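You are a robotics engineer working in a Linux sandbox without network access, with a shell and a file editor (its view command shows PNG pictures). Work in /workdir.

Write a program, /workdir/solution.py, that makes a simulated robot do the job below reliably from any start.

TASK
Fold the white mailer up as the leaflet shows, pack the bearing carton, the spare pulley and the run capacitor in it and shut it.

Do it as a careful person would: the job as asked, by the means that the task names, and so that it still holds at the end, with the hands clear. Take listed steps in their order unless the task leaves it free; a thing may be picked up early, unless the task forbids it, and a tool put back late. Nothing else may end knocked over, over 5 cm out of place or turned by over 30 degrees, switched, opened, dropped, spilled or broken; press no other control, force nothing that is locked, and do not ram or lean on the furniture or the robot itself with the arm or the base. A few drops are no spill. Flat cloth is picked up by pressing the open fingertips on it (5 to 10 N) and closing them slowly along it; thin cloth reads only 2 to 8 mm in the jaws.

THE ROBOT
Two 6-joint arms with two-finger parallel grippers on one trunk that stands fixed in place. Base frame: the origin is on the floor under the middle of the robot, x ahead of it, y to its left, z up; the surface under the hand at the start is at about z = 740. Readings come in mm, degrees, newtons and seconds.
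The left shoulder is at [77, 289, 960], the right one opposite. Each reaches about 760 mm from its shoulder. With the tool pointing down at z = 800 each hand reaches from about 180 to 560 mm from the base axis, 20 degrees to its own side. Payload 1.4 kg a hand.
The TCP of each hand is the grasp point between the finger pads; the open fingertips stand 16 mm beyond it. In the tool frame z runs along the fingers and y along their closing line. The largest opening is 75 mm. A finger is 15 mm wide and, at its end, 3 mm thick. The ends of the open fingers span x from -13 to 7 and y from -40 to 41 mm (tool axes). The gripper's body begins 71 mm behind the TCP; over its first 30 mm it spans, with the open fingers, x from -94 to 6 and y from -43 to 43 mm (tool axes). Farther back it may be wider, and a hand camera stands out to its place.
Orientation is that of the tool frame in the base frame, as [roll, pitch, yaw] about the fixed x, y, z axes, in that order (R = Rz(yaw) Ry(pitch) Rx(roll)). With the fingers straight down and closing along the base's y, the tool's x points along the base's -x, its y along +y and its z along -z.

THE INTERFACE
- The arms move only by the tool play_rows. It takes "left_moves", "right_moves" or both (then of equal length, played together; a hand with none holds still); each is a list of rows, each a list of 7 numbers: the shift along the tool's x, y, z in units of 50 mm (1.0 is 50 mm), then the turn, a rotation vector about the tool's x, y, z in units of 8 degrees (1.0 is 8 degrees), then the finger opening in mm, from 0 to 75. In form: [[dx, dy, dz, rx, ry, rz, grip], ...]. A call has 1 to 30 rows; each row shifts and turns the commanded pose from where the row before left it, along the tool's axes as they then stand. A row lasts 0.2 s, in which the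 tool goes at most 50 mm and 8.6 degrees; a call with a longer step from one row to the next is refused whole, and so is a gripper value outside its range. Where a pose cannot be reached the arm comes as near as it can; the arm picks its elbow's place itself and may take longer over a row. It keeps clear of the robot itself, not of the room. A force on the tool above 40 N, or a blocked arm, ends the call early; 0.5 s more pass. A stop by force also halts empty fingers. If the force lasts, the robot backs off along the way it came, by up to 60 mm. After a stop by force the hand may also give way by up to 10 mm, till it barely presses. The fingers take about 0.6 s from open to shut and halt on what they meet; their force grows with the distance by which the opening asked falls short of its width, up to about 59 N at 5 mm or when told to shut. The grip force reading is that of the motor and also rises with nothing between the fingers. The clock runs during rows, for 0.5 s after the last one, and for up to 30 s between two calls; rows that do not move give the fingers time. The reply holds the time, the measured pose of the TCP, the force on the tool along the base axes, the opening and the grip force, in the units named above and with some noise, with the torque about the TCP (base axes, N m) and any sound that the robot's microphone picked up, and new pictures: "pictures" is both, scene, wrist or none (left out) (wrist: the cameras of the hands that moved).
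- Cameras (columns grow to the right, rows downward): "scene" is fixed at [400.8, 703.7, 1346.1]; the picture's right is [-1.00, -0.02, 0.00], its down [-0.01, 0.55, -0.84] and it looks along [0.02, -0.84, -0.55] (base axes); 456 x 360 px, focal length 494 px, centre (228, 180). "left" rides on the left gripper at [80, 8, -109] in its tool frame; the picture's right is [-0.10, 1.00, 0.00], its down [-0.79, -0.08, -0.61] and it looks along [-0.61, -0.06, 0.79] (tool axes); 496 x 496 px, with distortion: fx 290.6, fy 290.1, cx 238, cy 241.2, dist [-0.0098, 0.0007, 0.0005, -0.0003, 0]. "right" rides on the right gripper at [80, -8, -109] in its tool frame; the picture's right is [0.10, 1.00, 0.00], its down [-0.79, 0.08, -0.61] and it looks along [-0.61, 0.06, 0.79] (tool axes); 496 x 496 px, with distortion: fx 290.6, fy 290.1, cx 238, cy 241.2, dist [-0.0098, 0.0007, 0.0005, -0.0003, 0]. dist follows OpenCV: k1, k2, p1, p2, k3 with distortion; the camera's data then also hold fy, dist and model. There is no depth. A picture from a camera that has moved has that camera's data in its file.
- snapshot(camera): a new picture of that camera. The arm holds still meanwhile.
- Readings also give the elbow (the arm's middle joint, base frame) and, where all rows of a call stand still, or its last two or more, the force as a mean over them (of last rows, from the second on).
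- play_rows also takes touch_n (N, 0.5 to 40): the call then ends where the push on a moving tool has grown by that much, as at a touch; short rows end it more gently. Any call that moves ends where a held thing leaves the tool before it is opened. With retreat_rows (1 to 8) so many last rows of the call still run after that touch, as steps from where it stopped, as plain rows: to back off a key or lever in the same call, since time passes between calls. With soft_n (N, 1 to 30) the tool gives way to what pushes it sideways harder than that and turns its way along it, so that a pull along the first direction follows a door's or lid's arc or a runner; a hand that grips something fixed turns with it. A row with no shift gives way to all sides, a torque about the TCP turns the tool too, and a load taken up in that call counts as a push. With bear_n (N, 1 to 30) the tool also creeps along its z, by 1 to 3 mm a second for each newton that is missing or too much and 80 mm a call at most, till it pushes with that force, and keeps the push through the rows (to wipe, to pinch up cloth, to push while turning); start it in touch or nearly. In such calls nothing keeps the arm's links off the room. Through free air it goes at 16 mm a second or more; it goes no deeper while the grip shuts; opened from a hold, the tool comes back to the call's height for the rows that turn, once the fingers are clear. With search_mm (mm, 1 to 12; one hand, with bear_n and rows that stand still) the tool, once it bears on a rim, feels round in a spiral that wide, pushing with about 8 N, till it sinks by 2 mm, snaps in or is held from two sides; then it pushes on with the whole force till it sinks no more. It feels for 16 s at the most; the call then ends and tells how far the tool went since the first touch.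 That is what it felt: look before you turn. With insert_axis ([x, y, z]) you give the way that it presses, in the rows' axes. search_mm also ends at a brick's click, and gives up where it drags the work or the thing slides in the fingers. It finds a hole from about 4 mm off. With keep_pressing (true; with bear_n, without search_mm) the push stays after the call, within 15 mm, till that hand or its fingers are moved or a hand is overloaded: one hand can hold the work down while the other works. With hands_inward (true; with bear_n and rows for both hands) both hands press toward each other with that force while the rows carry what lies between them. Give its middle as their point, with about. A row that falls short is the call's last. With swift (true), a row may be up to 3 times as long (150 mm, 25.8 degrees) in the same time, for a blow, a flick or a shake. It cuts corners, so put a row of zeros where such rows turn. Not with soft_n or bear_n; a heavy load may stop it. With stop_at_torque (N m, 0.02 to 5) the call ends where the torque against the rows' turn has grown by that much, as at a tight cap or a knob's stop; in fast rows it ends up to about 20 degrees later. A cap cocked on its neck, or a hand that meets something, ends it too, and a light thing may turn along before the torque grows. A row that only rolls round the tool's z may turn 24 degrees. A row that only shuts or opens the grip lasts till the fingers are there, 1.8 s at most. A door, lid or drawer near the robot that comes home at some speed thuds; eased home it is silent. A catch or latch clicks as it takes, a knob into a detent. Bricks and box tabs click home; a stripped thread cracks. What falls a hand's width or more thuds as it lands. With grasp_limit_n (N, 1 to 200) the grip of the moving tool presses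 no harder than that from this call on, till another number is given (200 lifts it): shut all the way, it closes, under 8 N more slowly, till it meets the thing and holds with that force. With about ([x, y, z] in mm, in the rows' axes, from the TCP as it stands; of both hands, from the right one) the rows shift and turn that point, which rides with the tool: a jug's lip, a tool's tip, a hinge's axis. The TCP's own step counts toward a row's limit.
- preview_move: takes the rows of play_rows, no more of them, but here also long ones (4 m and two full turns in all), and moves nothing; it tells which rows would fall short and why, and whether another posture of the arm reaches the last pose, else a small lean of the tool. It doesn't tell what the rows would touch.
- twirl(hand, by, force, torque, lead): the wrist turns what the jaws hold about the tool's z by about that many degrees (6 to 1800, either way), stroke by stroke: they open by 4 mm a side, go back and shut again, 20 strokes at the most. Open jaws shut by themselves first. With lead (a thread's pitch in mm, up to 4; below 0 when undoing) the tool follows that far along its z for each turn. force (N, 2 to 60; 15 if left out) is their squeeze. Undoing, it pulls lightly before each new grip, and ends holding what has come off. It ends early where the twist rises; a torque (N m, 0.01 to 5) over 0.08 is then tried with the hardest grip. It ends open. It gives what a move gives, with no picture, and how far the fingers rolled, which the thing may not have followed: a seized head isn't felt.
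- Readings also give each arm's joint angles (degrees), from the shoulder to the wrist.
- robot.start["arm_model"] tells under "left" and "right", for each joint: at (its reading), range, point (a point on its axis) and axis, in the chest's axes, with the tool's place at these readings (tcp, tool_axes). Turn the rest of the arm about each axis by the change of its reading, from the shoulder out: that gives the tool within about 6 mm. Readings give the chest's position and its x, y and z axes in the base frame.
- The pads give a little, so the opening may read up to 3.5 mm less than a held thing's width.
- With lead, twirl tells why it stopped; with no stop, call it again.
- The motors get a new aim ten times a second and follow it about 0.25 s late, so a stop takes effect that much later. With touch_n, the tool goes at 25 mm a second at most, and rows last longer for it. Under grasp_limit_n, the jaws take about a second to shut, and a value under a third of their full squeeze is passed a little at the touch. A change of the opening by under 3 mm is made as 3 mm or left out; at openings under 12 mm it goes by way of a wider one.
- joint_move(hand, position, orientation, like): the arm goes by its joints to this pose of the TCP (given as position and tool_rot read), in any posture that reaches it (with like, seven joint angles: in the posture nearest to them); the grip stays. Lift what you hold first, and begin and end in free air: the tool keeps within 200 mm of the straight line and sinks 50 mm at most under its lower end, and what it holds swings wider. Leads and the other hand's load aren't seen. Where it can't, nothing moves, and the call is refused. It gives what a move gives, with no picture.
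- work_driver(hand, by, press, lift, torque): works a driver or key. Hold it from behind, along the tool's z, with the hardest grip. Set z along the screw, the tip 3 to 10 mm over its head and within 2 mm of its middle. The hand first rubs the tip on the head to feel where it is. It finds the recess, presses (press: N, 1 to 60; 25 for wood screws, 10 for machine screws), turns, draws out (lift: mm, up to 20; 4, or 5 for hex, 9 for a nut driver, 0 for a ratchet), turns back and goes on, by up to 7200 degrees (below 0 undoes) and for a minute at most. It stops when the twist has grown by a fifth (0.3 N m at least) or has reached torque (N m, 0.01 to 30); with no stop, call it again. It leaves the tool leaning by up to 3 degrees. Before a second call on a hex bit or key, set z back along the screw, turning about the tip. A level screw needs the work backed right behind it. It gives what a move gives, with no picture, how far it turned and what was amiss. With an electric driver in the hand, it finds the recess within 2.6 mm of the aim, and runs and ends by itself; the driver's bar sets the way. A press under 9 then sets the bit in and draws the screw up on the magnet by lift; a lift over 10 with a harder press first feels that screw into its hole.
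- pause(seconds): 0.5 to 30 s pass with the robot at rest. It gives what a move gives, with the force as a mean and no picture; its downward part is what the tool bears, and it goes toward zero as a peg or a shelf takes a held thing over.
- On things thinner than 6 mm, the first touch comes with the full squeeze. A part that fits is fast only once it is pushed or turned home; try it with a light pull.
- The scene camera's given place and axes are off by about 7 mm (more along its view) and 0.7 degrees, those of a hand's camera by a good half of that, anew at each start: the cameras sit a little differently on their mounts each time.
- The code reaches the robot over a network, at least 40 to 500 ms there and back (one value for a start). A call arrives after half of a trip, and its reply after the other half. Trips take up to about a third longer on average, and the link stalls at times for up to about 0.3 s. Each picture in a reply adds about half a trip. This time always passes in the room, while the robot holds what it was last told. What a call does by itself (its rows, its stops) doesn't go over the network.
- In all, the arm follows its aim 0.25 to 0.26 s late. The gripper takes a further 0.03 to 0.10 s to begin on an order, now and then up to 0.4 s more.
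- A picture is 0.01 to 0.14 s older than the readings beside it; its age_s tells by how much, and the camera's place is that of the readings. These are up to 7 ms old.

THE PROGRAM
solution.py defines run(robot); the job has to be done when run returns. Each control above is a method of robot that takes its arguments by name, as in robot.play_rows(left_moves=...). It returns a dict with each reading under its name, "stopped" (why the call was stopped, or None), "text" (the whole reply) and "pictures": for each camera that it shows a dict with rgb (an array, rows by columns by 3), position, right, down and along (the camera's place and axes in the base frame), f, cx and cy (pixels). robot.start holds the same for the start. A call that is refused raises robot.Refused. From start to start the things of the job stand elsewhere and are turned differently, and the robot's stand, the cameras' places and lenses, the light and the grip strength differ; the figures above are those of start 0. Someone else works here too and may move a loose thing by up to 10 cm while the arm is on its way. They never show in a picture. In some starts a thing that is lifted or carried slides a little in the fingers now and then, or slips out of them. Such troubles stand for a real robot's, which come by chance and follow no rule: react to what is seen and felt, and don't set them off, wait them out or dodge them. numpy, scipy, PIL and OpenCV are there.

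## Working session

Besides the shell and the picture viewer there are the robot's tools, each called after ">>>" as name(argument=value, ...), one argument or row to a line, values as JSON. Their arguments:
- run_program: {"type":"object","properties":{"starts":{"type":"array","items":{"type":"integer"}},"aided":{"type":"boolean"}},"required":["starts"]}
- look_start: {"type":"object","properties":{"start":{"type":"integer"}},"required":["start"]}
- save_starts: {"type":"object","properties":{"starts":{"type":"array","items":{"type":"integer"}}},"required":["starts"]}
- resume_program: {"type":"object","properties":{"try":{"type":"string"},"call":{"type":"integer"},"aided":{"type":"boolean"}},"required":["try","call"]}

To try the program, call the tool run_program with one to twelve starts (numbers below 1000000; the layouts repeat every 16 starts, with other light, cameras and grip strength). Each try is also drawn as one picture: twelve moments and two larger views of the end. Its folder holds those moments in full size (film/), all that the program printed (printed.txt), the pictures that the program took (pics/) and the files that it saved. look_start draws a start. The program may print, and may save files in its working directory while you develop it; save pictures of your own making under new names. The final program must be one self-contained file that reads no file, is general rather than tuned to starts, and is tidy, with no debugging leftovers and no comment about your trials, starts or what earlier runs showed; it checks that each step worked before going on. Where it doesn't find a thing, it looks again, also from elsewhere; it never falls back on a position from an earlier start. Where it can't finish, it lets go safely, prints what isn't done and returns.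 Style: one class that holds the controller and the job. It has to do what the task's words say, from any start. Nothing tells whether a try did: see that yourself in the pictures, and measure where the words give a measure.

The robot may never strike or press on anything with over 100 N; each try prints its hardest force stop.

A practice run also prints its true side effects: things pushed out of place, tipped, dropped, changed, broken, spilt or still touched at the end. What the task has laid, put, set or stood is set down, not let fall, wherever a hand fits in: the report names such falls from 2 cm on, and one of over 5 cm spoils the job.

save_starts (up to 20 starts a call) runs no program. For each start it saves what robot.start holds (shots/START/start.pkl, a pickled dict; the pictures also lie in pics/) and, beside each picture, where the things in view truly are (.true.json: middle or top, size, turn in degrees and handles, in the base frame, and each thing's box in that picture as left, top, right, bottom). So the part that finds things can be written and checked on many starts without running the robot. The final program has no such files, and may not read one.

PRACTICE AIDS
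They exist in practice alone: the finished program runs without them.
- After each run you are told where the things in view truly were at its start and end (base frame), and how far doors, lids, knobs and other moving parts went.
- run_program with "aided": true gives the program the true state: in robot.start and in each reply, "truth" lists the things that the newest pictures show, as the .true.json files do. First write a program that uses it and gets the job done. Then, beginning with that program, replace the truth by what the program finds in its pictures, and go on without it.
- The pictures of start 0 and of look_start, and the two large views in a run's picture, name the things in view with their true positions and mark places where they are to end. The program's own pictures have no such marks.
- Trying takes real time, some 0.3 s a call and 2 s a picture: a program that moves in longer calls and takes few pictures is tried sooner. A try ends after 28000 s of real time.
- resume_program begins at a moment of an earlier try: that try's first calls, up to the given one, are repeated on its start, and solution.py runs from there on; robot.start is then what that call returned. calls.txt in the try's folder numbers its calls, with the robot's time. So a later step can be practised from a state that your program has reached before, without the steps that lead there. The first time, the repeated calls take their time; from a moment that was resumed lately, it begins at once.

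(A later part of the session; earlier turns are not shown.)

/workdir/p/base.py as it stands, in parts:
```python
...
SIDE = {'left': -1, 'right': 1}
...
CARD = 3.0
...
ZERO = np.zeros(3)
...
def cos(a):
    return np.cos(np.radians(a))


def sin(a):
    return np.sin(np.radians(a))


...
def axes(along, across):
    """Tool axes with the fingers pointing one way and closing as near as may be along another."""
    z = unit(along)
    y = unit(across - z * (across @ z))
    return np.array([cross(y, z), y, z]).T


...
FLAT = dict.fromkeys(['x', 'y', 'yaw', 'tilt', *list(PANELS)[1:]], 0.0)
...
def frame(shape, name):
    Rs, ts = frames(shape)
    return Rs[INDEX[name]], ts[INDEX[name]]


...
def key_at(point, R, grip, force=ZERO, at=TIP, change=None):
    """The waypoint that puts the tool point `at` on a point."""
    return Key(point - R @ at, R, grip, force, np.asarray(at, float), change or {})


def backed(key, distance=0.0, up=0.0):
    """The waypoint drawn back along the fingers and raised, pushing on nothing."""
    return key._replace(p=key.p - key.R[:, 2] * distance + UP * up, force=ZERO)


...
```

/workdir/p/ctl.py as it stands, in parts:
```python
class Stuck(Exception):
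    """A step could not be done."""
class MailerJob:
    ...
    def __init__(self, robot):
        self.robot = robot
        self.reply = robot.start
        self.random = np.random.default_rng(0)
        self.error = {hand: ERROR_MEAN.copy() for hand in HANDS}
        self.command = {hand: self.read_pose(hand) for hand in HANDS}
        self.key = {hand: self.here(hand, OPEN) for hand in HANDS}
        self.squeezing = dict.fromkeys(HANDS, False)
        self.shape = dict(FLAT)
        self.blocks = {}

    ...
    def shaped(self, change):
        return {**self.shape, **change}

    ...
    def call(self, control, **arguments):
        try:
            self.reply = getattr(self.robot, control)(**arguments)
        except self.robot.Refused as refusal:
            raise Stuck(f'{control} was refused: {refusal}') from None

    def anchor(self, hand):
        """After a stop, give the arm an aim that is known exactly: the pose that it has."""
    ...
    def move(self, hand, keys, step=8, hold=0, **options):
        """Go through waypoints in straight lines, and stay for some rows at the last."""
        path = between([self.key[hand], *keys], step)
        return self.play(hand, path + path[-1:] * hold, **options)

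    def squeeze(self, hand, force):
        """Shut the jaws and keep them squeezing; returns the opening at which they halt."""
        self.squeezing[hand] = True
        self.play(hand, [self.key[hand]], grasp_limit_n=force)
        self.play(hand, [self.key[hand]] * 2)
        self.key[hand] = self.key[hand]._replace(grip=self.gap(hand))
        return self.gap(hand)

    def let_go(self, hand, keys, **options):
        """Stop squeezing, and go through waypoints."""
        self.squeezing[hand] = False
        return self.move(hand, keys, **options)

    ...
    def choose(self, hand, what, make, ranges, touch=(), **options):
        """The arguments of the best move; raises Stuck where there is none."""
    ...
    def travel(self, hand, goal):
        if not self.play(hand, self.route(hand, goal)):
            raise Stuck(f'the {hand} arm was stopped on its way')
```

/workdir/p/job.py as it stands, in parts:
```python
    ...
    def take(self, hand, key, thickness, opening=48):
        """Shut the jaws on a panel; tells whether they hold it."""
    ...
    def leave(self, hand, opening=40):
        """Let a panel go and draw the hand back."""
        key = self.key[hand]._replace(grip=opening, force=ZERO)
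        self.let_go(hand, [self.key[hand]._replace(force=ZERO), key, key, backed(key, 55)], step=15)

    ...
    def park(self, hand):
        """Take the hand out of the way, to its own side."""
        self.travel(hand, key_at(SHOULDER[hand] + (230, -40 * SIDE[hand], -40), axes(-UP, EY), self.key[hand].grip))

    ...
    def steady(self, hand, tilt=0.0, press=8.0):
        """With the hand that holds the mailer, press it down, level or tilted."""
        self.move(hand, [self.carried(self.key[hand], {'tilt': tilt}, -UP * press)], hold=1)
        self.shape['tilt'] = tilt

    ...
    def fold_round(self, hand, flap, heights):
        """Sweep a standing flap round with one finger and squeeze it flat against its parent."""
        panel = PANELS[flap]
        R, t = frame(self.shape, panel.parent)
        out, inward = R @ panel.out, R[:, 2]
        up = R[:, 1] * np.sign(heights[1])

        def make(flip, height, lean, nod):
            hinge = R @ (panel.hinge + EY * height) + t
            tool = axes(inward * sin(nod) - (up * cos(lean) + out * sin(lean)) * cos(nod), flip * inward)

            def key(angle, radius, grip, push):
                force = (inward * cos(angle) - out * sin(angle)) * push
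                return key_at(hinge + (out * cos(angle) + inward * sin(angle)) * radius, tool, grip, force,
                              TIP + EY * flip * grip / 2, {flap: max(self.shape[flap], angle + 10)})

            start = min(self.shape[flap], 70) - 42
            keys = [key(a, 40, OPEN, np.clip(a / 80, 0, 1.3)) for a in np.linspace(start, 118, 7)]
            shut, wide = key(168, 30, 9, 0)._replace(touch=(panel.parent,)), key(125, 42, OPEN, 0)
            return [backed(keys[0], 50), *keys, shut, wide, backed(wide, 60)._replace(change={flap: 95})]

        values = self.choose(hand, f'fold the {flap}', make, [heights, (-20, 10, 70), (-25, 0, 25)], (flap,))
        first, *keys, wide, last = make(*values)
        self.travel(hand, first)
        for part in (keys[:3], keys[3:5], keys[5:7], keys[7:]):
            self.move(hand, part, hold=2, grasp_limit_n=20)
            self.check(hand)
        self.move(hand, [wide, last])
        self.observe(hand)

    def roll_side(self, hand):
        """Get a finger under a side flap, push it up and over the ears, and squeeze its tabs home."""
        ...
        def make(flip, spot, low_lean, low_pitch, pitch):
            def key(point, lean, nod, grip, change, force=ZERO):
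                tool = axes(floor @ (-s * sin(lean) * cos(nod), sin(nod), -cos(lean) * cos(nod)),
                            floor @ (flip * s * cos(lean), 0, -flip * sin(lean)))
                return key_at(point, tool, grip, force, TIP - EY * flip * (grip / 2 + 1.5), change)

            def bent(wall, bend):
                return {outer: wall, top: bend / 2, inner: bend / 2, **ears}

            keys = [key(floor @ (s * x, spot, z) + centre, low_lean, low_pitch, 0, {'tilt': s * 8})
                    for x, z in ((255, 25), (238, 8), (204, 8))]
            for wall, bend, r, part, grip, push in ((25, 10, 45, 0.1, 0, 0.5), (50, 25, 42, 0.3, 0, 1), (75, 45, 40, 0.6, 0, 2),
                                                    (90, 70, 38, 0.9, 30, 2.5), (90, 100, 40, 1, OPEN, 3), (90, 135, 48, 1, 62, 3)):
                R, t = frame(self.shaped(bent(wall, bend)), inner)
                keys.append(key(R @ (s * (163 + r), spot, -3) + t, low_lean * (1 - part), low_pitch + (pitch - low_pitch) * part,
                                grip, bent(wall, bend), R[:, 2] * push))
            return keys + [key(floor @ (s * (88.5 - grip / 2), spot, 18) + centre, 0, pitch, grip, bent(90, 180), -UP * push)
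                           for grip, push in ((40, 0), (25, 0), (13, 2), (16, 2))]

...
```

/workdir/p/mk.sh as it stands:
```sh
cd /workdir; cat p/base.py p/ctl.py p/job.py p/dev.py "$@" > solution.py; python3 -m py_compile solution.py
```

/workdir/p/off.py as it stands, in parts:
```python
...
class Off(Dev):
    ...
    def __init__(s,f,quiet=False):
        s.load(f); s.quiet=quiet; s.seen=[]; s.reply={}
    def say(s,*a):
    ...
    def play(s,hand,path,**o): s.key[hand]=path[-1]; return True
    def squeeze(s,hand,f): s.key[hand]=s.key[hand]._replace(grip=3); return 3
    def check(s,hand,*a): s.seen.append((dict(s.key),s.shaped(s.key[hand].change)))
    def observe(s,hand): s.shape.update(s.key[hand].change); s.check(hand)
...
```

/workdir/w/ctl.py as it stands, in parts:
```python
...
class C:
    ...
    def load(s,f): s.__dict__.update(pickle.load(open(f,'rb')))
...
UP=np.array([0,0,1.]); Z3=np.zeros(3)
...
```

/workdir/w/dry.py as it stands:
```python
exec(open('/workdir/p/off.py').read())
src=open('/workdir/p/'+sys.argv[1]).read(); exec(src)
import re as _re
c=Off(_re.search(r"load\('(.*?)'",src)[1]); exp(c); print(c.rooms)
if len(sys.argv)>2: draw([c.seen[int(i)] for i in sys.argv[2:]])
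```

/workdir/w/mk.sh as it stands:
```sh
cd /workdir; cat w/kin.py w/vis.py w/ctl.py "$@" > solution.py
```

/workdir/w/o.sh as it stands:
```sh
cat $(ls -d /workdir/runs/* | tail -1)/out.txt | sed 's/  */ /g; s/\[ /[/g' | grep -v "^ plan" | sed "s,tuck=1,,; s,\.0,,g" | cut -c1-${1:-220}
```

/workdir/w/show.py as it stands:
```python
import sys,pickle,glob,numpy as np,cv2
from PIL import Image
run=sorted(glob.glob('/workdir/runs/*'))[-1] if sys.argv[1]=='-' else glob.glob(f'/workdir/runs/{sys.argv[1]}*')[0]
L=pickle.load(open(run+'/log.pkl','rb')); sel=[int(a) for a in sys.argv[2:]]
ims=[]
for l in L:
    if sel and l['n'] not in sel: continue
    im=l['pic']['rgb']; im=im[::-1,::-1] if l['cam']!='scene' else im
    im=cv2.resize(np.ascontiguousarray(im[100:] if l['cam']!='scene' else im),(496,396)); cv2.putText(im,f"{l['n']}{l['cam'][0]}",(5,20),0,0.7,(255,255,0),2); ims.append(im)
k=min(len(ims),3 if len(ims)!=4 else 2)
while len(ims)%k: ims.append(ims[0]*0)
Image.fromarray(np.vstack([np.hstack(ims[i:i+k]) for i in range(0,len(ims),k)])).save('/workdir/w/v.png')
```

>>> resume_program(
  try="031_start0",
  call=298,
  aided=true,
)

```text
start 0: the program ran to its end; ended at 620 s after 68 calls; force stops 2, the hardest at 40 N; side effects: sk box right inner is still touched; picture: runs/034_start0/film.png
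truly, at the start (base frame, mm): white mailer middle [374.0, -138.0, 741.0], turned -129.0 degrees; bearing carton middle [509.0, 118.0, 749.0], turned 107.0 degrees; white mailer inside top [377.0, -140.0, 743.0], turned -129.0 degrees; spare pulley middle [564.0, -58.0, 749.0], turned -30.0 degrees; run capacitor middle [620.0, 89.0, 750.0], turned -49.0 degrees; white mailer right outer wall middle [296.0, -235.0, 741.0], turned to -0.0 degrees (shut 90.0, open 0.0); white mailer back wall middle [445.0, -195.0, 741.0], turned to -0.0 degrees (shut 90.0, open 0.0); white mailer left front ear middle [378.0, 9.0, 741.0], turned to -0.0 degrees (shut 90.0, open 0.0); white mailer right back ear middle [371.0, -284.0, 741.0], turned to 0.0 degrees (shut 90.0, open 0.0); white mailer right wall top middle [274.0, -262.0, 741.0], turned to 0.0 degrees (shut 90.0, open 0.0); white mailer front wall middle [304.0, -81.0, 741.0], turned to 0.0 degrees (shut 90.0, open 0.0); white mailer right front ear middle [232.0, -172.0, 741.0], turned to -0.0 degrees (shut 90.0, open 0.0); white mailer right inner wall middle [252.0, -289.0, 741.0], turned to 0.0 degrees (shut 90.0, open 0.0); white mailer left outer wall middle [453.0, -40.0, 741.0], turned to -0.0 degrees (shut 90.0, open 0.0); white mailer lid middle [514.0, -250.0, 741.0], turned to -0.0 degrees (shut 90.0, open 0.0); white mailer right lid wing middle [448.0, -333.0, 741.0], turned to 0.0 degrees (shut 90.0, open 0.0)
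truly, at the end (base frame, mm): white mailer middle [403.0, -142.0, 741.0], turned -105.0 degrees; bearing carton middle [509.0, 118.0, 749.0], turned 107.0 degrees; spare pulley middle [569.0, -44.0, 749.0], turned -37.0 degrees; run capacitor middle [620.0, 89.0, 750.0], turned -49.0 degrees; white mailer right wall top middle [378.0, -238.0, 807.0], turned to 50.1 degrees (shut 90.0, open 0.0); white mailer right front ear middle [346.0, -221.0, 774.0], turned to 88.3 degrees (shut 90.0, open 0.0); white mailer right inner wall middle [386.0, -208.0, 798.0], turned to 68.4 degrees (shut 90.0, open 0.0); white mailer right outer wall middle [378.0, -236.0, 773.0], turned to 82.4 degrees (shut 90.0, open 0.0); white mailer front wall middle [343.0, -126.0, 773.0], turned to 84.7 degrees (shut 90.0, open 0.0); white mailer right lid wing middle [453.0, -264.0, 861.0], turned to 0.7 degrees (shut 90.0, open 0.0); white mailer back wall middle [465.0, -158.0, 773.0], turned to 80.5 degrees (shut 90.0, open 0.0); white mailer lid middle [480.0, -162.0, 860.0], turned to -0.2 degrees (shut 90.0, open 0.0); white mailer tuck flap middle [494.0, -166.0, 944.0], turned to -0.0 degrees (shut 90.0, open 0.0); white mailer left inner wall middle [429.0, -44.0, 806.0], turned to 63.5 degrees (shut 90.0, open 0.0); white mailer left back ear middle [464.0, -60.0, 776.0], turned to 80.7 degrees (shut 90.0, open 0.0); white mailer left outer wall middle [432.0, -33.0, 766.0], turned to 51.5 degrees (shut 90.0, open 0.0)
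truly, parts that move: white mailer right outer wall turns from 90 (shut) to 0 (open) degrees: -0 at the start, -0 to 90.3 on the way, 82.4 at the end; white mailer back wall turns from 90 (shut) to 0 (open) degrees: -0 at the start, -0.1 to 89.2 on the way, 80.5 at the end; white mailer left front ear turns from 90 (shut) to 0 (open) degrees: -0 at the start, -24.5 to 169.9 on the way, 89.4 at the end; white mailer right back ear turns from 90 (shut) to 0 (open) degrees: 0 at the start, 0 to 89.9 on the way, 87.8 at the end; white mailer right wall top turns from 90 (shut) to 0 (open) degrees: 0 at the start, 0 to 85.1 on the way, 50.1 at the end; white mailer front wall turns from 90 (shut) to 0 (open) degrees: 0 at the start, 0 to 148.2 on the way, 84.7 at the end; white mailer right front ear turns from 90 (shut) to 0 (open) degrees: -0 at the start, -0 to 89.9 on the way, 88.3 at the end; white mailer right inner wall turns from 90 (shut) to 0 (open) degrees: 0 at the start, 0 to 112 on the way, 68.4 at the end
```

```bash
cd /workdir; sh w/o.sh 200
```

```text
# 304 l tips [-212 -7 9] [-212 -7 10] err [-7 3 1] g1/0 [402, -153, 742] -107 0 front=85 back=89 lfe=95 lbe=80 lo=9 lt=5 li=5 rfe=84 rbe=86 ro=1
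# 308 l tips [-106 -7 52] [-44 -7 54] err [8 3 18] g62/1 [402, -152, 741] -106 0 front=89 lfe=115 lbe=90 lo=90 lt=71 li=41 rfe=84 rbe=86
# 314 l tips [-93 -5 28] [-84 -5 28] err [1 5 8] g9/37 [403, -153, 741] -107 0 front=85 back=89 lfe=90 lbe=90 lo=90 lt=68 li=112 rfe=84 rbe=86
# 321 l tips [-103 -11 19] [-79 -11 19] err [-1 0 0] g25/0 [403, -153, 741] -107 0 front=85 back=89 lfe=90 lbe=90 lo=90 lt=70 li=107 rfe=84 rbe=86
# 331 r tips [75 -12 67] [115 -9 66] err [0 2 1] g40/0 [403, -154, 742] -107 0 front=85 back=85 lfe=90 lbe=90 lo=90 lt=70 li=110 rfe=84 rbe=82
# 337 r tips [206 0 8] [206 0 8] err [1 0 0] g0/42 [403, -154, 742] -107 1 front=85 back=83 lfe=90 lo=90 lt=70 li=110 rfe=84 rbe=82 ro=8 rt=4 ri=4
# 341 r tips [59 1 35] [122 1 36] err [7 1 0] g62/0 [404, -153, 741] -107 0 front=85 back=83 lfe=90 lbe=90 lo=90 lt=70 li=110 rfe=90 rbe=90 ro=90 rt=81 ri=61
# 347 r tips [86 5 23] [95 5 23] err [0 5 3] g8/43 [404, -153, 741] -107 0 front=85 back=83 lfe=90 lbe=90 lo=90 lt=70 li=110 rfe=90 rbe=90 ro=90 rt=68 ri=112
# 354 r tips [75 1 20] [99 1 20] err [-3 1 0] g25/1 [404, -153, 742] -107 0 front=85 back=83 lfe=90 lbe=90 lo=90 lt=70 li=110 rfe=89 rbe=89 ro=89 rt=69 ri=99
# 366 r tips [70 -23 69] [109 -23 68] err [-1 3 0] g40/0 [403, -142, 741] -105 0 front=85 back=80 lfe=89 lbe=81 lo=52 li=64 rfe=88 rbe=88 ro=82 rt=50 ri=68
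n 366
```

```bash
cd /workdir; python3 - <<'E'
s=open('p/job.py').read()
a=s.index("            for wall, bend, r, part, grip, push in")
s=s[:a]+'''            for wall, bend, r, part, grip, push in ((25, 10, 42, 0.1, 0, 0.5), (50, 20, 36, 0.3, 0, 1), (80, 20, 30, 0.6, 0, 2),
                                                    (90, 55, 25, 0.85, 30, 4)):
                R, t = frame(self.shaped(bent(wall, bend)), inner)
                keys.append(key(R @ (s * (163 + r), spot, -3) + t, low_lean * (1 - part), low_pitch + (pitch - low_pitch) * part,
                                grip, bent(wall, bend), R[:, 2] * push))
            for x, z, bend, grip, push in ((67, 62, 95, 60, 8), (70, 42, 140, 45, 6), (73, 20, 160, 30, 3), (82, 20, 180, 13, 2),
                                           (80.5, 20, 180, 16, 2), (72, 22, 180, 34, 0), (72, 85, 180, 34, 0)):
                keys.append(key(floor @ (s * x, spot, z) + centre, 0, pitch, grip, bent(90, bend), -UP * push))
            return keys + [key(floor @ (s * 77, spot, z) + centre, low_lean, low_pitch, 0, bent(90, 180), -UP * push)
                           for z, push in ((92, 0), (64, 14))]

        values = self.choose(hand, f'roll the {hand} wall', make, [(-20, 0, 20), (40, 52, 65), (-10, 20, 50), (0, 28, 50)],
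                             (outer, top, inner, 'table', *ears))
        *keys, shut, eased, wide, above, over, press = make(*values)
        self.travel(hand, keys[0])
        self.steady(holder, s * 8, 3)
        self.move(hand, keys[1:3])
        self.steady(holder)
        self.move(hand, keys[3:6], grasp_limit_n=200)
        for _ in range(3):
            clicks = self.clicks
            for k in keys[6:]:
                self.move(hand, [k])
                self.check(hand)
            self.move(hand, [shut])
            self.squeeze(hand, 200)
            self.check(hand)
            self.squeeze(hand, 10)
            for key in (shut, eased, wide):
                self.let_go(hand, [key], hold=3)
                self.check(hand)
            self.move(hand, [above], step=15)
            if self.clicks < clicks + 2:
                self.move(hand, [over, press], hold=2)
                self.check(hand)
                self.move(hand, [over], step=15)
            if self.clicks > clicks:
                self.shape.update(shut.change)
                return
            self.move(hand, [backed(keys[5], 30), keys[5]], step=15)
        raise Stuck(f'the tabs of the {hand} wall do not catch')

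    def hold_side(self, hand):
        """Take hold of the finished side wall."""
        floor, centre = frame(self.shape, 'floor')

        def make(flip, spot, pitch):
            key = key_at(floor @ (SIDE[hand] * 90, spot, 32) + centre,
                         axes(floor @ (0, sin(pitch), -cos(pitch)), flip * floor[:, 0]), 9, -UP * 8)
            return [backed(key, 55)._replace(grip=48), key]

        touch = [f'{hand} {part}' for part in ('outer', 'top', 'inner', 'front ear', 'back ear')]
        key = make(*self.choose(hand, 'hold the side wall', make, [(-25, -5, 15), (0, 25, 55)], touch))[1]
        if not self.take(hand, key, 3 * CARD + 1):
            raise Stuck('the side wall was not caught')
        self.steady(hand)
'''
s=s.replace("key(168, 30, 9, 0)._replace","key(150, 36, 24, 0)._replace")
s=s.replace('''        for part in (keys[:3], keys[3:5], keys[5:7], keys[7:]):
            self.move(hand, part, hold=2, grasp_limit_n=20)
            self.check(hand)
''','''        self.move(hand, keys, hold=3, grasp_limit_n=200)
        self.check(hand)
''')
open('p/job.py','w').write(s)
s=open('p/ctl.py').read()
s=s.replace("        self.shape = dict(FLAT)\n","        self.clicks = 0\n        self.shape = dict(FLAT)\n")
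s=s.replace("""{refusal}') from None
""","""{refusal}') from None
        self.clicks += sum(heard.count('click') for heard in re.findall('heard:.*', self.reply['text']))
""")
open('p/ctl.py','w').write(s)
s=open('p/off.py').read()
s=s.replace("s.reply={}","s.reply={}; s.clicks=0").replace("s.key[hand]._replace(grip=3); return 3","s.key[hand]._replace(grip=3); s.clicks+=1; return 3")
s=s.replace("    def check(","    def take(s,*a,**k): super().take(*a,**k); s.key[a[0]]=a[1]; return True\n    def check(")
open('p/off.py','w').write(s)
E
cat > p/x2.py <<'E'
def exp(c):
    c.load('/workdir/runs/031_start0/st298.pkl')
    c.roll_side('left')
    c.observe('left')
    c.hold_side('left')
    c.leave('right')
    c.observe('right')
    c.roll_side('right')
    c.leave('left')
    c.park('left')
    c.observe('right')
E
sh p/mk.sh p/x2.py;python3 w/dry.py x2.py
```

```text
  plan l [ 7.5 13.8] [  1.  -10.5  46.9  39.   28.4]
  plan l [ 0.  27.8] [-1. -5. 25.]
  plan r [ 0.  18.6] [-1.  0. 52. 20. 28.]
[('roll the left wall', 14), ('hold the side wall', 28), ('roll the right wall', 19)]
```

>>> resume_program(
  try="031_start0",
  call=298,
  aided=true,
)

```text
start 0: the program ran to its end; ended at 618 s after 108 calls; force stops 0; side effects: sk box right back ear is still touched; picture: runs/035_start0/film.png
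truly, at the start (base frame, mm): white mailer middle [374.0, -138.0, 741.0], turned -129.0 degrees; bearing carton middle [509.0, 118.0, 749.0], turned 107.0 degrees; white mailer inside top [377.0, -140.0, 743.0], turned -129.0 degrees; spare pulley middle [564.0, -58.0, 749.0], turned -30.0 degrees; run capacitor middle [620.0, 89.0, 750.0], turned -49.0 degrees; white mailer right outer wall middle [296.0, -235.0, 741.0], turned to -0.0 degrees (shut 90.0, open 0.0); white mailer back wall middle [445.0, -195.0, 741.0], turned to -0.0 degrees (shut 90.0, open 0.0); white mailer left front ear middle [378.0, 9.0, 741.0], turned to -0.0 degrees (shut 90.0, open 0.0); white mailer right back ear middle [371.0, -284.0, 741.0], turned to 0.0 degrees (shut 90.0, open 0.0); white mailer right wall top middle [274.0, -262.0, 741.0], turned to 0.0 degrees (shut 90.0, open 0.0); white mailer front wall middle [304.0, -81.0, 741.0], turned to 0.0 degrees (shut 90.0, open 0.0); white mailer right front ear middle [232.0, -172.0, 741.0], turned to -0.0 degrees (shut 90.0, open 0.0); white mailer right inner wall middle [252.0, -289.0, 741.0], turned to 0.0 degrees (shut 90.0, open 0.0); white mailer left outer wall middle [453.0, -40.0, 741.0], turned to -0.0 degrees (shut 90.0, open 0.0); white mailer lid middle [514.0, -250.0, 741.0], turned to -0.0 degrees (shut 90.0, open 0.0); white mailer right lid wing middle [448.0, -333.0, 741.0], turned to 0.0 degrees (shut 90.0, open 0.0)
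truly, at the end (base frame, mm): white mailer middle [412.0, -152.0, 743.0], turned -110.0 degrees; bearing carton middle [509.0, 118.0, 749.0], turned 107.0 degrees; white mailer inside top [415.0, -153.0, 745.0], turned -110.0 degrees; spare pulley middle [569.0, -44.0, 749.0], turned -37.0 degrees; run capacitor middle [620.0, 89.0, 750.0], turned -49.0 degrees; white mailer right back ear middle [411.0, -250.0, 775.0], turned to 82.9 degrees (shut 90.0, open 0.0); white mailer right outer wall middle [369.0, -269.0, 743.0], turned to 0.6 degrees (shut 90.0, open 0.0); white mailer right front ear middle [345.0, -227.0, 775.0], turned to 81.6 degrees (shut 90.0, open 0.0); white mailer right wall top middle [357.0, -302.0, 744.0], turned to 0.0 degrees (shut 90.0, open 0.0); white mailer left front ear middle [409.0, -50.0, 775.0], turned to 78.4 degrees (shut 90.0, open 0.0); white mailer right lid wing middle [431.0, -271.0, 866.0], turned to 0.7 degrees (shut 90.0, open 0.0); white mailer left lid wing middle [503.0, -73.0, 867.0], turned to 0.5 degrees (shut 90.0, open 0.0); white mailer left inner wall middle [467.0, 6.0, 796.0], turned to 8.3 degrees (shut 90.0, open 0.0); white mailer back wall middle [467.0, -172.0, 777.0], turned to 88.5 degrees (shut 90.0, open 0.0); white mailer left back ear middle [475.0, -74.0, 776.0], turned to 80.5 degrees (shut 90.0, open 0.0); white mailer right inner wall middle [346.0, -334.0, 744.0], turned to -0.0 degrees (shut 90.0, open 0.0)
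truly, parts that move: white mailer right outer wall turns from 90 (shut) to 0 (open) degrees: -0 at the start, -0 to 6.9 on the way, 0.6 at the end; white mailer back wall turns from 90 (shut) to 0 (open) degrees: -0 at the start, -0 to 89.3 on the way, 88.5 at the end; white mailer left front ear turns from 90 (shut) to 0 (open) degrees: -0 at the start, -0 to 109.4 on the way, 78.4 at the end; white mailer right back ear turns from 90 (shut) to 0 (open) degrees: 0 at the start, 0 to 86.9 on the way, 82.9 at the end; white mailer right wall top turns from 90 (shut) to 0 (open) degrees: 0 at the start, 0 to 0 on the way, 0 at the end; white mailer front wall turns from 90 (shut) to 0 (open) degrees: 0 at the start, 0 to 92.1 on the way, 84.6 at the end; white mailer right front ear turns from 90 (shut) to 0 (open) degrees: -0 at the start, -0 to 84.1 on the way, 81.6 at the end; white mailer right inner wall turns from 90 (shut) to 0 (open) degrees: 0 at the start, 0 to 0 on the way, -0 at the end
```

```bash
cd /workdir; sh w/o.sh 200
```

```text
# 306 l tips [-95 -10 82] [-65 -10 87] err [7 1 -1] g30/0 [400, -152, 742] -106 0 lfe=95 lbe=88 lo=72 lt=77 li=11 rfe=84 rbe=86
# 309 l tips [-125 -11 68] [-64 -12 70] err [3 -1 5] g61/1 [400, -152, 741] -106 0 lfe=105 lbe=88 lo=70 lt=92 li=14 rfe=84 rbe=87
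# 312 l tips [-111 -10 67] [-65 -10 69] err [6 0 24] g46/2 [400, -152, 741] -106 0 lfe=107 lbe=88 lo=72 lt=89 li=18 rfe=84 rbe=87
# 315 l tips [-100 -5 68] [-70 -6 69] err [4 5 46] g31/0 [401, -152, 741] -106 0 lfe=107 lbe=88 lo=71 lt=90 li=18 rfe=84 rbe=86
# 320 l tips [-78 7 69] [-78 7 69] err [12 16 47] g0/44 [406, -153, 741] -109 0 back=89 lfe=106 lbe=88 lo=69 lt=90 li=18 rfe=84 rbe=84
# 325 l tips [-84 10 69] [-72 10 70] err [11 19 47] g12/0 [406, -153, 741] -109 0 back=89 lfe=109 lbe=89 lo=68 lt=88 li=21 rfe=84 rbe=84
# 328 l tips [-86 10 69] [-70 10 70] err [11 19 47] g16/0 [406, -153, 741] -109 0 back=89 lfe=109 lbe=90 lo=68 lt=87 li=23 rfe=84 rbe=84
# 331 l tips [-94 13 69] [-60 13 71] err [13 22 45] g34/0 [406, -153, 741] -109 0 back=89 lfe=108 lbe=88 lo=68 lt=87 li=23 rfe=84 rbe=84
# 335 l tips [-87 -12 66] [-87 -12 66] err [-8 -2 1] g0/20 [405, -153, 741] -109 0 back=89 lfe=97 lbe=91 lo=51 lt=94 li=20 rfe=84 rbe=84
# 340 l tips [-95 -23 72] [-66 -23 76] err [7 -12 -11] g29/0 [405, -153, 741] -109 0 front=85 back=89 lfe=95 lbe=84 lo=37 lt=53 li=10 rfe=84 rbe=84
# 343 l tips [-145 -37 30] [-85 -38 27] err [-16 -26 -34] g60/0 [405, -153, 741] -108 0 back=89 lfe=95 lbe=81 lo=23 lt=47 li=8 rfe=84 rbe=84
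# 346 l tips [-133 -31 20] [-87 -32 17] err [-15 -20 -24] g46/0 [405, -153, 741] -109 0 back=89 lfe=90 lbe=81 lo=15 lt=47 li=8 rfe=84 rbe=84
# 349 l tips [-117 -23 12] [-86 -23 10] err [-12 -12 -10] g31/0 [405, -153, 741] -109 0 front=79 back=89 lfe=87 lbe=81 lo=7 lt=47 li=8 rfe=84 rbe=84
# 354 l tips [-95 -15 15] [-93 -15 15] err [-4 -4 -7] g2/59 [407, -151, 742] -109 0 front=78 back=89 lfe=88 lbe=81 lo=20 lt=47 li=8 rfe=82 rbe=84
# 359 l tips [-101 -16 14] [-87 -16 13] err [-4 -5 -8] g14/0 [407, -151, 742] -109 0 front=78 back=89 lfe=88 lbe=81 lo=20 lt=47 li=8 rfe=82 rbe=84
# 362 l tips [-102 -16 14] [-86 -16 13] err [-4 -5 -8] g16/0 [407, -151, 742] -109 0 front=78 back=89 lfe=88 lbe=81 lo=20 lt=47 li=8 rfe=82 rbe=84
# 365 l tips [-108 -9 22] [-74 -9 22] err [-1 1 -1] g34/0 [407, -151, 742] -109 0 front=78 back=89 lfe=88 lbe=81 lo=20 lt=47 li=8 rfe=82 rbe=84
# 369 l tips [-88 -14 52] [-88 -14 52] err [-9 -3 -12] g0/45 [407, -151, 741] -109 0 front=92 back=89 lfe=82 lbe=81 lo=2 lt=47 li=8 rfe=82 rbe=83
# 374 l tips [-95 -23 72] [-65 -23 76] err [8 -12 -10] g30/0 [407, -151, 742] -109 0 front=85 back=89 lfe=82 lbe=81 lo=15 li=8 rfe=82 rbe=83
# 377 l tips [-147 -37 30] [-87 -38 26] err [-17 -25 -34] g60/0 [407, -151, 742] -109 0 back=89 lfe=82 lbe=81 lo=15 lt=47 li=8 rfe=82 rbe=83
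# 380 l tips [-132 -32 19] [-87 -32 17] err [-15 -20 -25] g45/0 [407, -151, 742] -109 0 front=76 back=89 lfe=82 lbe=81 lo=15 lt=47 li=8 rfe=82 rbe=83
# 383 l tips [-115 -20 12] [-86 -20 11] err [-10 -9 -10] g29/0 [407, -151, 741] -109 0 front=76 back=89 lfe=82 lbe=81 lo=10 lt=47 li=8 rfe=82 rbe=83
# 388 l tips [-95 -16 13] [-93 -16 13] err [-4 -5 -8] g2/59 [408, -151, 742] -110 0 front=76 back=89 lfe=88 lbe=80 lo=15 lt=47 li=8 rfe=82 rbe=83
# 393 l tips [-101 -16 13] [-88 -16 13] err [-4 -5 -8] g13/0 [407, -151, 742] -109 0 front=76 back=89 lfe=88 lbe=80 lo=15 lt=47 li=8 rfe=82 rbe=83
# 396 l tips [-103 -17 12] [-87 -17 12] err [-5 -6 -9] g16/0 [407, -151, 742] -109 0 front=76 back=89 lfe=88 lbe=80 lo=15 lt=47 li=8 rfe=82 rbe=83
# 399 l tips [-108 -10 20] [-74 -10 20] err [-1 0 -3] g34/0 [407, -151, 742] -109 0 front=76 back=89 lfe=88 lbe=80 lo=15 lt=47 li=8 rfe=82 rbe=83
TXT 401 ['stopped in row 17 (left hand): the arm was blocked; the commanded pose is now the measured one']
# 404 l tips [-87 -5 62] [-87 -5 62] err [-1 0 -1] g0/46 [412, -151, 744] -110 2 front=85 back=88 lfe=78 lbe=80 lo=15 lt=47 li=8 rfe=82 rbe=83
Traceback (most recent call last):
 File "solution.py", line 889, in run
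 try: exp(c)
 ~~~^^^
 File "solution.py", line 894, in exp
 c.roll_side('left')
 ~~~~~~~~~~~^^^^^^^^
 File "solution.py", line 803, in roll_side
 raise Stuck(f'the tabs of the {hand} wall do not catch')
<run_path>.Stuck: the tabs of the left wall do not catch

n 406
```

```bash
cd /workdir; python3 - <<'E'
s=open('p/job.py').read()
a=s.index("            for wall, bend, r, part, grip, push in"); b=s.index("            return keys + [key(floor @ (s * 77")
s=s[:a]+'''            for wall, bend, push in ((25, 10, 0.5), (50, 20, 1), (85, 20, 2)):
                R, t = frame(self.shaped(bent(wall, bend)), inner)
                keys.append(key(R @ (s * 203, spot, -3) + t, low_lean, low_pitch, 0, bent(wall, bend), R[:, 2] * push))
            for x, z, low, bend, push in ((60, 97, 50, 45, 1), (50, 76, 42, 80, 2), (64, 62, 36, 95, 8), (50, 52, 32, 110, 4),
                                          (62, 34, 28, 140, 4), (71, 20, 20, 160, 3)):
                lean = np.degrees(np.arctan2(z - low, 95 - x))
                keys.append(key(floor @ (s * x, spot, z) + centre, lean, pitch + (low_pitch - pitch) * lean / 53,
                                np.hypot(z - low, 95 - x) - 1.5, bent(90, bend), -UP * push - floor[:, 0] * s * 2.5 * (lean > 0)))
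            for x, z, grip, push in ((82, 20, 13, 2), (80.5, 20, 16, 2), (72, 22, 34, 0), (72, 85, 34, 0)):
                keys.append(key(floor @ (s * x, spot, z) + centre, 0, pitch, grip, bent(90, 180), -UP * push))
'''+s[b:]
s=s.replace("""            for k in keys[6:]:
                self.move(hand, [k])
                self.check(hand)""","""            for k in keys[6:]:
                self.move(hand, [k], hold=1, grasp_limit_n=200)
                self.check(hand, [holder])""")
s=s.replace("            self.move(hand, [backed(keys[5], 30), keys[5]], step=15)\n","            self.move(hand, [keys[6]._replace(p=keys[6].p + floor @ (s * 45, 0, 0), force=ZERO)], step=15)\n")
s=s.replace("for _ in range(3):\n            clicks","for _ in range(2):\n            clicks")
s=s.replace("""                self.let_go(hand, [key], hold=3)
                self.check(hand)""","""                self.let_go(hand, [key], hold=3)
            self.check(hand)""")
open('p/job.py','w').write(s)
E
sh p/mk.sh p/x2.py;python3 w/dry.py x2.py
```

```text
  plan l [ 7.5 13.8] [  1.  -10.5  46.9  39.   28.4]
  plan l [ 0.  27.8] [-1. -5. 25.]
  plan r [ 0.  16.5] [-1.  0. 52. 20. 28.]
[('roll the left wall', 14), ('hold the side wall', 28), ('roll the right wall', 16)]
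```

>>> resume_program(
  try="031_start0",
  call=298,
  aided=true,
)

```text
start 0: the program ran to its end; ended at 601 s after 67 calls; force stops 0; side effects: sk box right back ear is still touched; picture: runs/036_start0/film.png
truly, at the start (base frame, mm): white mailer middle [374.0, -138.0, 741.0], turned -129.0 degrees; bearing carton middle [509.0, 118.0, 749.0], turned 107.0 degrees; white mailer inside top [377.0, -140.0, 743.0], turned -129.0 degrees; spare pulley middle [564.0, -58.0, 749.0], turned -30.0 degrees; run capacitor middle [620.0, 89.0, 750.0], turned -49.0 degrees; white mailer right outer wall middle [296.0, -235.0, 741.0], turned to -0.0 degrees (shut 90.0, open 0.0); white mailer back wall middle [445.0, -195.0, 741.0], turned to -0.0 degrees (shut 90.0, open 0.0); white mailer left front ear middle [378.0, 9.0, 741.0], turned to -0.0 degrees (shut 90.0, open 0.0); white mailer right back ear middle [371.0, -284.0, 741.0], turned to 0.0 degrees (shut 90.0, open 0.0); white mailer right wall top middle [274.0, -262.0, 741.0], turned to 0.0 degrees (shut 90.0, open 0.0); white mailer front wall middle [304.0, -81.0, 741.0], turned to 0.0 degrees (shut 90.0, open 0.0); white mailer right front ear middle [232.0, -172.0, 741.0], turned to -0.0 degrees (shut 90.0, open 0.0); white mailer right inner wall middle [252.0, -289.0, 741.0], turned to 0.0 degrees (shut 90.0, open 0.0); white mailer left outer wall middle [453.0, -40.0, 741.0], turned to -0.0 degrees (shut 90.0, open 0.0); white mailer lid middle [514.0, -250.0, 741.0], turned to -0.0 degrees (shut 90.0, open 0.0); white mailer right lid wing middle [448.0, -333.0, 741.0], turned to 0.0 degrees (shut 90.0, open 0.0)
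truly, at the end (base frame, mm): white mailer middle [404.0, -159.0, 742.0], turned -108.0 degrees; bearing carton middle [509.0, 118.0, 749.0], turned 107.0 degrees; spare pulley middle [569.0, -44.0, 749.0], turned -37.0 degrees; run capacitor middle [620.0, 89.0, 750.0], turned -49.0 degrees; white mailer right back ear middle [408.0, -256.0, 772.0], turned to 86.7 degrees (shut 90.0, open 0.0); white mailer right outer wall middle [366.0, -278.0, 742.0], turned to 0.4 degrees (shut 90.0, open 0.0); white mailer right front ear middle [342.0, -236.0, 774.0], turned to 83.8 degrees (shut 90.0, open 0.0); white mailer left wall top middle [432.0, -73.0, 806.0], turned to 70.3 degrees (shut 90.0, open 0.0); white mailer left front ear middle [398.0, -62.0, 774.0], turned to 89.5 degrees (shut 90.0, open 0.0); white mailer left outer wall middle [433.0, -70.0, 773.0], turned to 89.6 degrees (shut 90.0, open 0.0); white mailer left inner wall middle [430.0, -78.0, 776.0], turned to 105.1 degrees (shut 90.0, open 0.0); white mailer right wall top middle [355.0, -311.0, 742.0], turned to -0.0 degrees (shut 90.0, open 0.0); white mailer right lid wing middle [430.0, -278.0, 863.0], turned to 0.8 degrees (shut 90.0, open 0.0); white mailer back wall middle [461.0, -177.0, 773.0], turned to 89.1 degrees (shut 90.0, open 0.0); white mailer left lid wing middle [495.0, -77.0, 863.0], turned to 0.5 degrees (shut 90.0, open 0.0); white mailer right inner wall middle [345.0, -344.0, 742.0], turned to -0.0 degrees (shut 90.0, open 0.0)
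truly, parts that move: white mailer right outer wall turns from 90 (shut) to 0 (open) degrees: -0 at the start, -0 to 7 on the way, 0.4 at the end; white mailer back wall turns from 90 (shut) to 0 (open) degrees: -0 at the start, -0 to 89.2 on the way, 89.1 at the end; white mailer left front ear turns from 90 (shut) to 0 (open) degrees: -0 at the start, -0 to 99.1 on the way, 89.5 at the end; white mailer right back ear turns from 90 (shut) to 0 (open) degrees: 0 at the start, 0 to 89.4 on the way, 86.7 at the end; white mailer right wall top turns from 90 (shut) to 0 (open) degrees: 0 at the start, 0 to 0 on the way, -0 at the end; white mailer front wall turns from 90 (shut) to 0 (open) degrees: 0 at the start, 0 to 86.1 on the way, 84.9 at the end; white mailer right front ear turns from 90 (shut) to 0 (open) degrees: -0 at the start, -0 to 84.1 on the way, 83.8 at the end; white mailer right inner wall turns from 90 (shut) to 0 (open) degrees: 0 at the start, 0 to 0 on the way, -0 at the end
```

```bash
cd /workdir; sh w/o.sh 170
```

```text
# 305 l tips [-89 -4 71] [-57 -7 117] err [5 5 19] g57/0 [401, -156, 741] -107 0 back=89 lbe=90 lo=90 lt=32 li=3 rfe=84
# 307 l tips [-86 3 70] [-45 0 105] err [7 11 26] g53/0 [404, -159, 741] -108 0 back=89 lbe=94 lo=91 lt=44 li=6 rfe=84
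# 309 l tips [-86 3 69] [-57 0 94] err [8 11 30] g39/0 [404, -159, 741] -108 0 front=85 back=89 lbe=98 lo=91 lt=44 li=4 rfe=84
# 311 l tips [-85 6 69] [-42 3 91] err [9 14 36] g48/0 [404, -160, 741] -108 0 back=89 lbe=101 lo=91 lt=56 li=7 rfe=84
# 313 l tips [-81 7 70] [-50 6 77] err [13 16 40] g32/0 [404, -160, 741] -108 0 front=85 back=89 lbe=101 lo=91 lt=71 li=6 rfe=84
# 315 l tips [-83 9 69] [-61 9 70] err [11 18 47] g23/0 [404, -160, 741] -108 0 front=85 back=89 lbe=93 lo=90 lt=84 li=5 rfe=84
# 320 l tips [-82 10 70] [-82 10 70] err [8 20 47] g0/42 [404, -160, 741] -108 0 back=89 lfe=95 lbe=90 lo=90 lt=90 li=2 rfe=84 rbe=87
# 327 l tips [-95 13 69] [-61 13 71] err [12 22 45] g34/0 [404, -160, 741] -108 0 back=89 lfe=88 lbe=89 lo=79 lt=94 li=6 rfe=84 rbe=87
# 331 l tips [-80 -15 64] [-80 -15 64] err [-2 -4 -1] g0/45 [403, -160, 741] -108 0 back=89 lfe=99 lbe=88 lo=70 lt=96 li=9 rfe=84 rbe=87
# 335 l tips [-93 -13 52] [-59 -13 98] err [2 -2 1] g58/0 [403, -160, 741] -108 0 back=89 lfe=95 lbe=89 lo=86 lt=56 li=2 rfe=84 rbe=87
# 337 l tips [-89 -15 41] [-46 -16 74] err [6 -5 -3] g55/0 [403, -160, 741] -108 0 front=85 back=89 lfe=95 lbe=90 lo=90 lt=80 li=4 rfe=84 rbe=87
# 339 l tips [-91 -19 30] [-62 -19 54] err [3 -8 -8] g37/1 [402, -161, 741] -107 0 front=86 back=89 lfe=90 lbe=89 lo=88 lt=97 li=25 rfe=84 rbe=88
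# 341 l tips [-88 -21 27] [-45 -21 46] err [6 -10 -6] g48/0 [402, -161, 741] -107 0 front=86 back=89 lfe=90 lbe=89 lo=88 lt=98 li=26 rfe=84 rbe=88
# 343 l tips [-86 -21 27] [-56 -21 33] err [8 -10 -2] g31/1 [401, -161, 741] -107 0 front=86 back=89 lfe=90 lbe=90 lo=89 lt=98 li=52 rfe=84 rbe=88
# 345 l tips [-87 -16 23] [-64 -17 24] err [7 -6 3] g23/11 [402, -161, 741] -107 0 front=86 back=89 lfe=90 lbe=90 lo=89 lt=97 li=65 rfe=84 rbe=88
TXT 346 ['stopped in row 2 (left hand): the held thing left the tool; the commanded pose is now the measured one']
# 352 l tips [-87 -13 25] [-78 -13 26] err [7 -3 4] g9/46 [405, -162, 743] -107 1 front=85 back=89 lfe=90 lbe=90 lo=90 lt=70 li=110 rfe=84 rbe=88
# 359 l tips [-107 -13 18] [-73 -14 18] err [1 -3 -5] g34/0 [405, -160, 742] -108 1 front=85 back=89 lfe=90 lbe=90 lo=90 lt=70 li=106 rfe=84 rbe=87
# 363 l tips [-78 -19 63] [-78 -19 63] err [0 -8 -1] g0/0 [404, -160, 742] -108 0 front=85 back=89 lfe=90 lbe=90 lo=90 lt=70 li=106 rfe=84 rbe=86
Traceback (most recent call last):
 File "solution.py", line 891, in run
 try: exp(c)
 ~~~^^^
 File "solution.py", line 896, in exp
 c.roll_side('left')
 ~~~~~~~~~~~^^^^^^^^
 File "solution.py", line 805, in roll_side
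 raise Stuck(f'the tabs of the {hand} wall do not catch')
<run_path>.Stuck: the tabs of the left wall do not catch

n 365
```

```bash
cd /workdir; cat > p/x3.py <<'E'
def exp(c):
    c.load('/workdir/runs/036_start0/st352.pkl'); h='left'; s=-1
    k=c.key[h]
    for f in (8,4,2,1):
        c.squeeze(h,f); c.check(h,[h])
    c.move(h,[k._replace(force=-UP*8)],hold=3); c.check(h,[h])
    c.squeeze(h,6); c.check(h,[h])
    c.move(h,[k._replace(force=-UP*15)],hold=3); c.check(h,[h])
E
sh p/mk.sh p/x3.py; python3 w/show.py - 351 358 362 363
```

```text
(no output)
```

>>> resume_program(
  try="036_start0",
  call=352,
  aided=true,
)

```text
start 0: the program ran to its end; ended at 600 s after 19 calls; force stops 0; side effects: sk box is still touched; sk box right back ear is still touched; sk box left side is still touched; sk box left inner is still touched; sk box front is still touched; picture: runs/037_start0/film.png
truly, at the start (base frame, mm): white mailer middle [374.0, -138.0, 741.0], turned -129.0 degrees; bearing carton middle [509.0, 118.0, 749.0], turned 107.0 degrees; white mailer inside top [377.0, -140.0, 743.0], turned -129.0 degrees; spare pulley middle [564.0, -58.0, 749.0], turned -30.0 degrees; run capacitor middle [620.0, 89.0, 750.0], turned -49.0 degrees; white mailer right outer wall middle [296.0, -235.0, 741.0], turned to -0.0 degrees (shut 90.0, open 0.0); white mailer back wall middle [445.0, -195.0, 741.0], turned to -0.0 degrees (shut 90.0, open 0.0); white mailer left front ear middle [378.0, 9.0, 741.0], turned to -0.0 degrees (shut 90.0, open 0.0); white mailer right back ear middle [371.0, -284.0, 741.0], turned to 0.0 degrees (shut 90.0, open 0.0); white mailer right wall top middle [274.0, -262.0, 741.0], turned to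 0.0 degrees (shut 90.0, open 0.0); white mailer front wall middle [304.0, -81.0, 741.0], turned to 0.0 degrees (shut 90.0, open 0.0); white mailer right front ear middle [232.0, -172.0, 741.0], turned to -0.0 degrees (shut 90.0, open 0.0); white mailer right inner wall middle [252.0, -289.0, 741.0], turned to 0.0 degrees (shut 90.0, open 0.0); white mailer left outer wall middle [453.0, -40.0, 741.0], turned to -0.0 degrees (shut 90.0, open 0.0); white mailer lid middle [514.0, -250.0, 741.0], turned to -0.0 degrees (shut 90.0, open 0.0); white mailer right lid wing middle [448.0, -333.0, 741.0], turned to 0.0 degrees (shut 90.0, open 0.0)
truly, at the end (base frame, mm): white mailer middle [404.0, -159.0, 742.0], turned -108.0 degrees; bearing carton middle [509.0, 118.0, 749.0], turned 107.0 degrees; spare pulley middle [569.0, -44.0, 749.0], turned -37.0 degrees; run capacitor middle [620.0, 89.0, 750.0], turned -49.0 degrees; white mailer left front ear middle [398.0, -63.0, 773.0], turned to 89.5 degrees (shut 90.0, open 0.0); white mailer right back ear middle [408.0, -256.0, 772.0], turned to 86.8 degrees (shut 90.0, open 0.0); white mailer left outer wall middle [432.0, -70.0, 773.0], turned to 89.7 degrees (shut 90.0, open 0.0); white mailer left inner wall middle [430.0, -76.0, 774.0], turned to 97.8 degrees (shut 90.0, open 0.0); white mailer right front ear middle [343.0, -237.0, 773.0], turned to 83.4 degrees (shut 90.0, open 0.0); white mailer right outer wall middle [366.0, -278.0, 742.0], turned to 0.4 degrees (shut 90.0, open 0.0); white mailer left wall top middle [431.0, -73.0, 805.0], turned to 82.5 degrees (shut 90.0, open 0.0); white mailer right wall top middle [355.0, -311.0, 742.0], turned to -0.0 degrees (shut 90.0, open 0.0); white mailer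 right lid wing middle [430.0, -278.0, 863.0], turned to 0.8 degrees (shut 90.0, open 0.0); white mailer front wall middle [346.0, -141.0, 773.0], turned to 86.9 degrees (shut 90.0, open 0.0); white mailer back wall middle [460.0, -177.0, 773.0], turned to 89.1 degrees (shut 90.0, open 0.0); white mailer right inner wall middle [345.0, -344.0, 742.0], turned to -0.0 degrees (shut 90.0, open 0.0)
truly, parts that move: white mailer right outer wall turns from 90 (shut) to 0 (open) degrees: -0 at the start, -0 to 7 on the way, 0.4 at the end; white mailer back wall turns from 90 (shut) to 0 (open) degrees: -0 at the start, -0 to 89.4 on the way, 89.1 at the end; white mailer left front ear turns from 90 (shut) to 0 (open) degrees: -0 at the start, -0 to 89.6 on the way, 89.5 at the end; white mailer right back ear turns from 90 (shut) to 0 (open) degrees: 0 at the start, 0 to 89.4 on the way, 86.8 at the end; white mailer right wall top turns from 90 (shut) to 0 (open) degrees: 0 at the start, 0 to 0 on the way, -0 at the end; white mailer front wall turns from 90 (shut) to 0 (open) degrees: 0 at the start, 0 to 87.8 on the way, 86.9 at the end; white mailer right front ear turns from 90 (shut) to 0 (open) degrees: -0 at the start, -0 to 84.1 on the way, 83.4 at the end; white mailer right inner wall turns from 90 (shut) to 0 (open) degrees: 0 at the start, 0 to 0 on the way, -0 at the end
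```

```bash
cd /workdir; sh w/o.sh 170
```

```text
# 355 l tips [-87 -13 26] [-78 -13 26] err [7 -2 4] g9/10 [404, -162, 742] -107 1 front=85 back=89 lfe=90 lbe=90 lo=90 lt=71 li=109 rfe=84 rbe=88
# 358 l tips [-87 -13 26] [-78 -13 26] err [7 -2 4] g9/7 [404, -162, 742] -107 1 front=85 back=89 lfe=90 lbe=90 lo=90 lt=72 li=109 rfe=84 rbe=88
# 361 l tips [-87 -13 26] [-78 -13 26] err [7 -2 4] g9/6 [404, -161, 742] -107 0 front=85 back=89 lfe=90 lbe=90 lo=90 lt=72 li=108 rfe=84 rbe=88
# 364 l tips [-88 -12 24] [-79 -12 25] err [6 -1 3] g9/6 [404, -161, 742] -108 0 front=85 back=89 lfe=90 lbe=90 lo=90 lt=78 li=102 rfe=84 rbe=87
TXT 365 ['heard: click, click']
# 366 l tips [-89 -13 17] [-80 -13 17] err [5 -2 -5] g10/4 [404, -161, 742] -108 0 front=88 back=89 lfe=90 lbe=90 lo=90 lt=82 li=99 rfe=84 rbe=87
# 369 l tips [-89 -13 17] [-80 -13 17] err [5 -2 -5] g9/5 [404, -161, 742] -108 0 front=88 back=89 lfe=90 lbe=90 lo=90 lt=82 li=99 rfe=84 rbe=87
# 371 l tips [-92 -17 6] [-82 -17 6] err [3 -6 -15] g10/4 [404, -159, 742] -108 0 front=87 back=89 lfe=90 lbe=90 lo=90 lt=82 li=98 rfe=83 rbe=87
n 371
```

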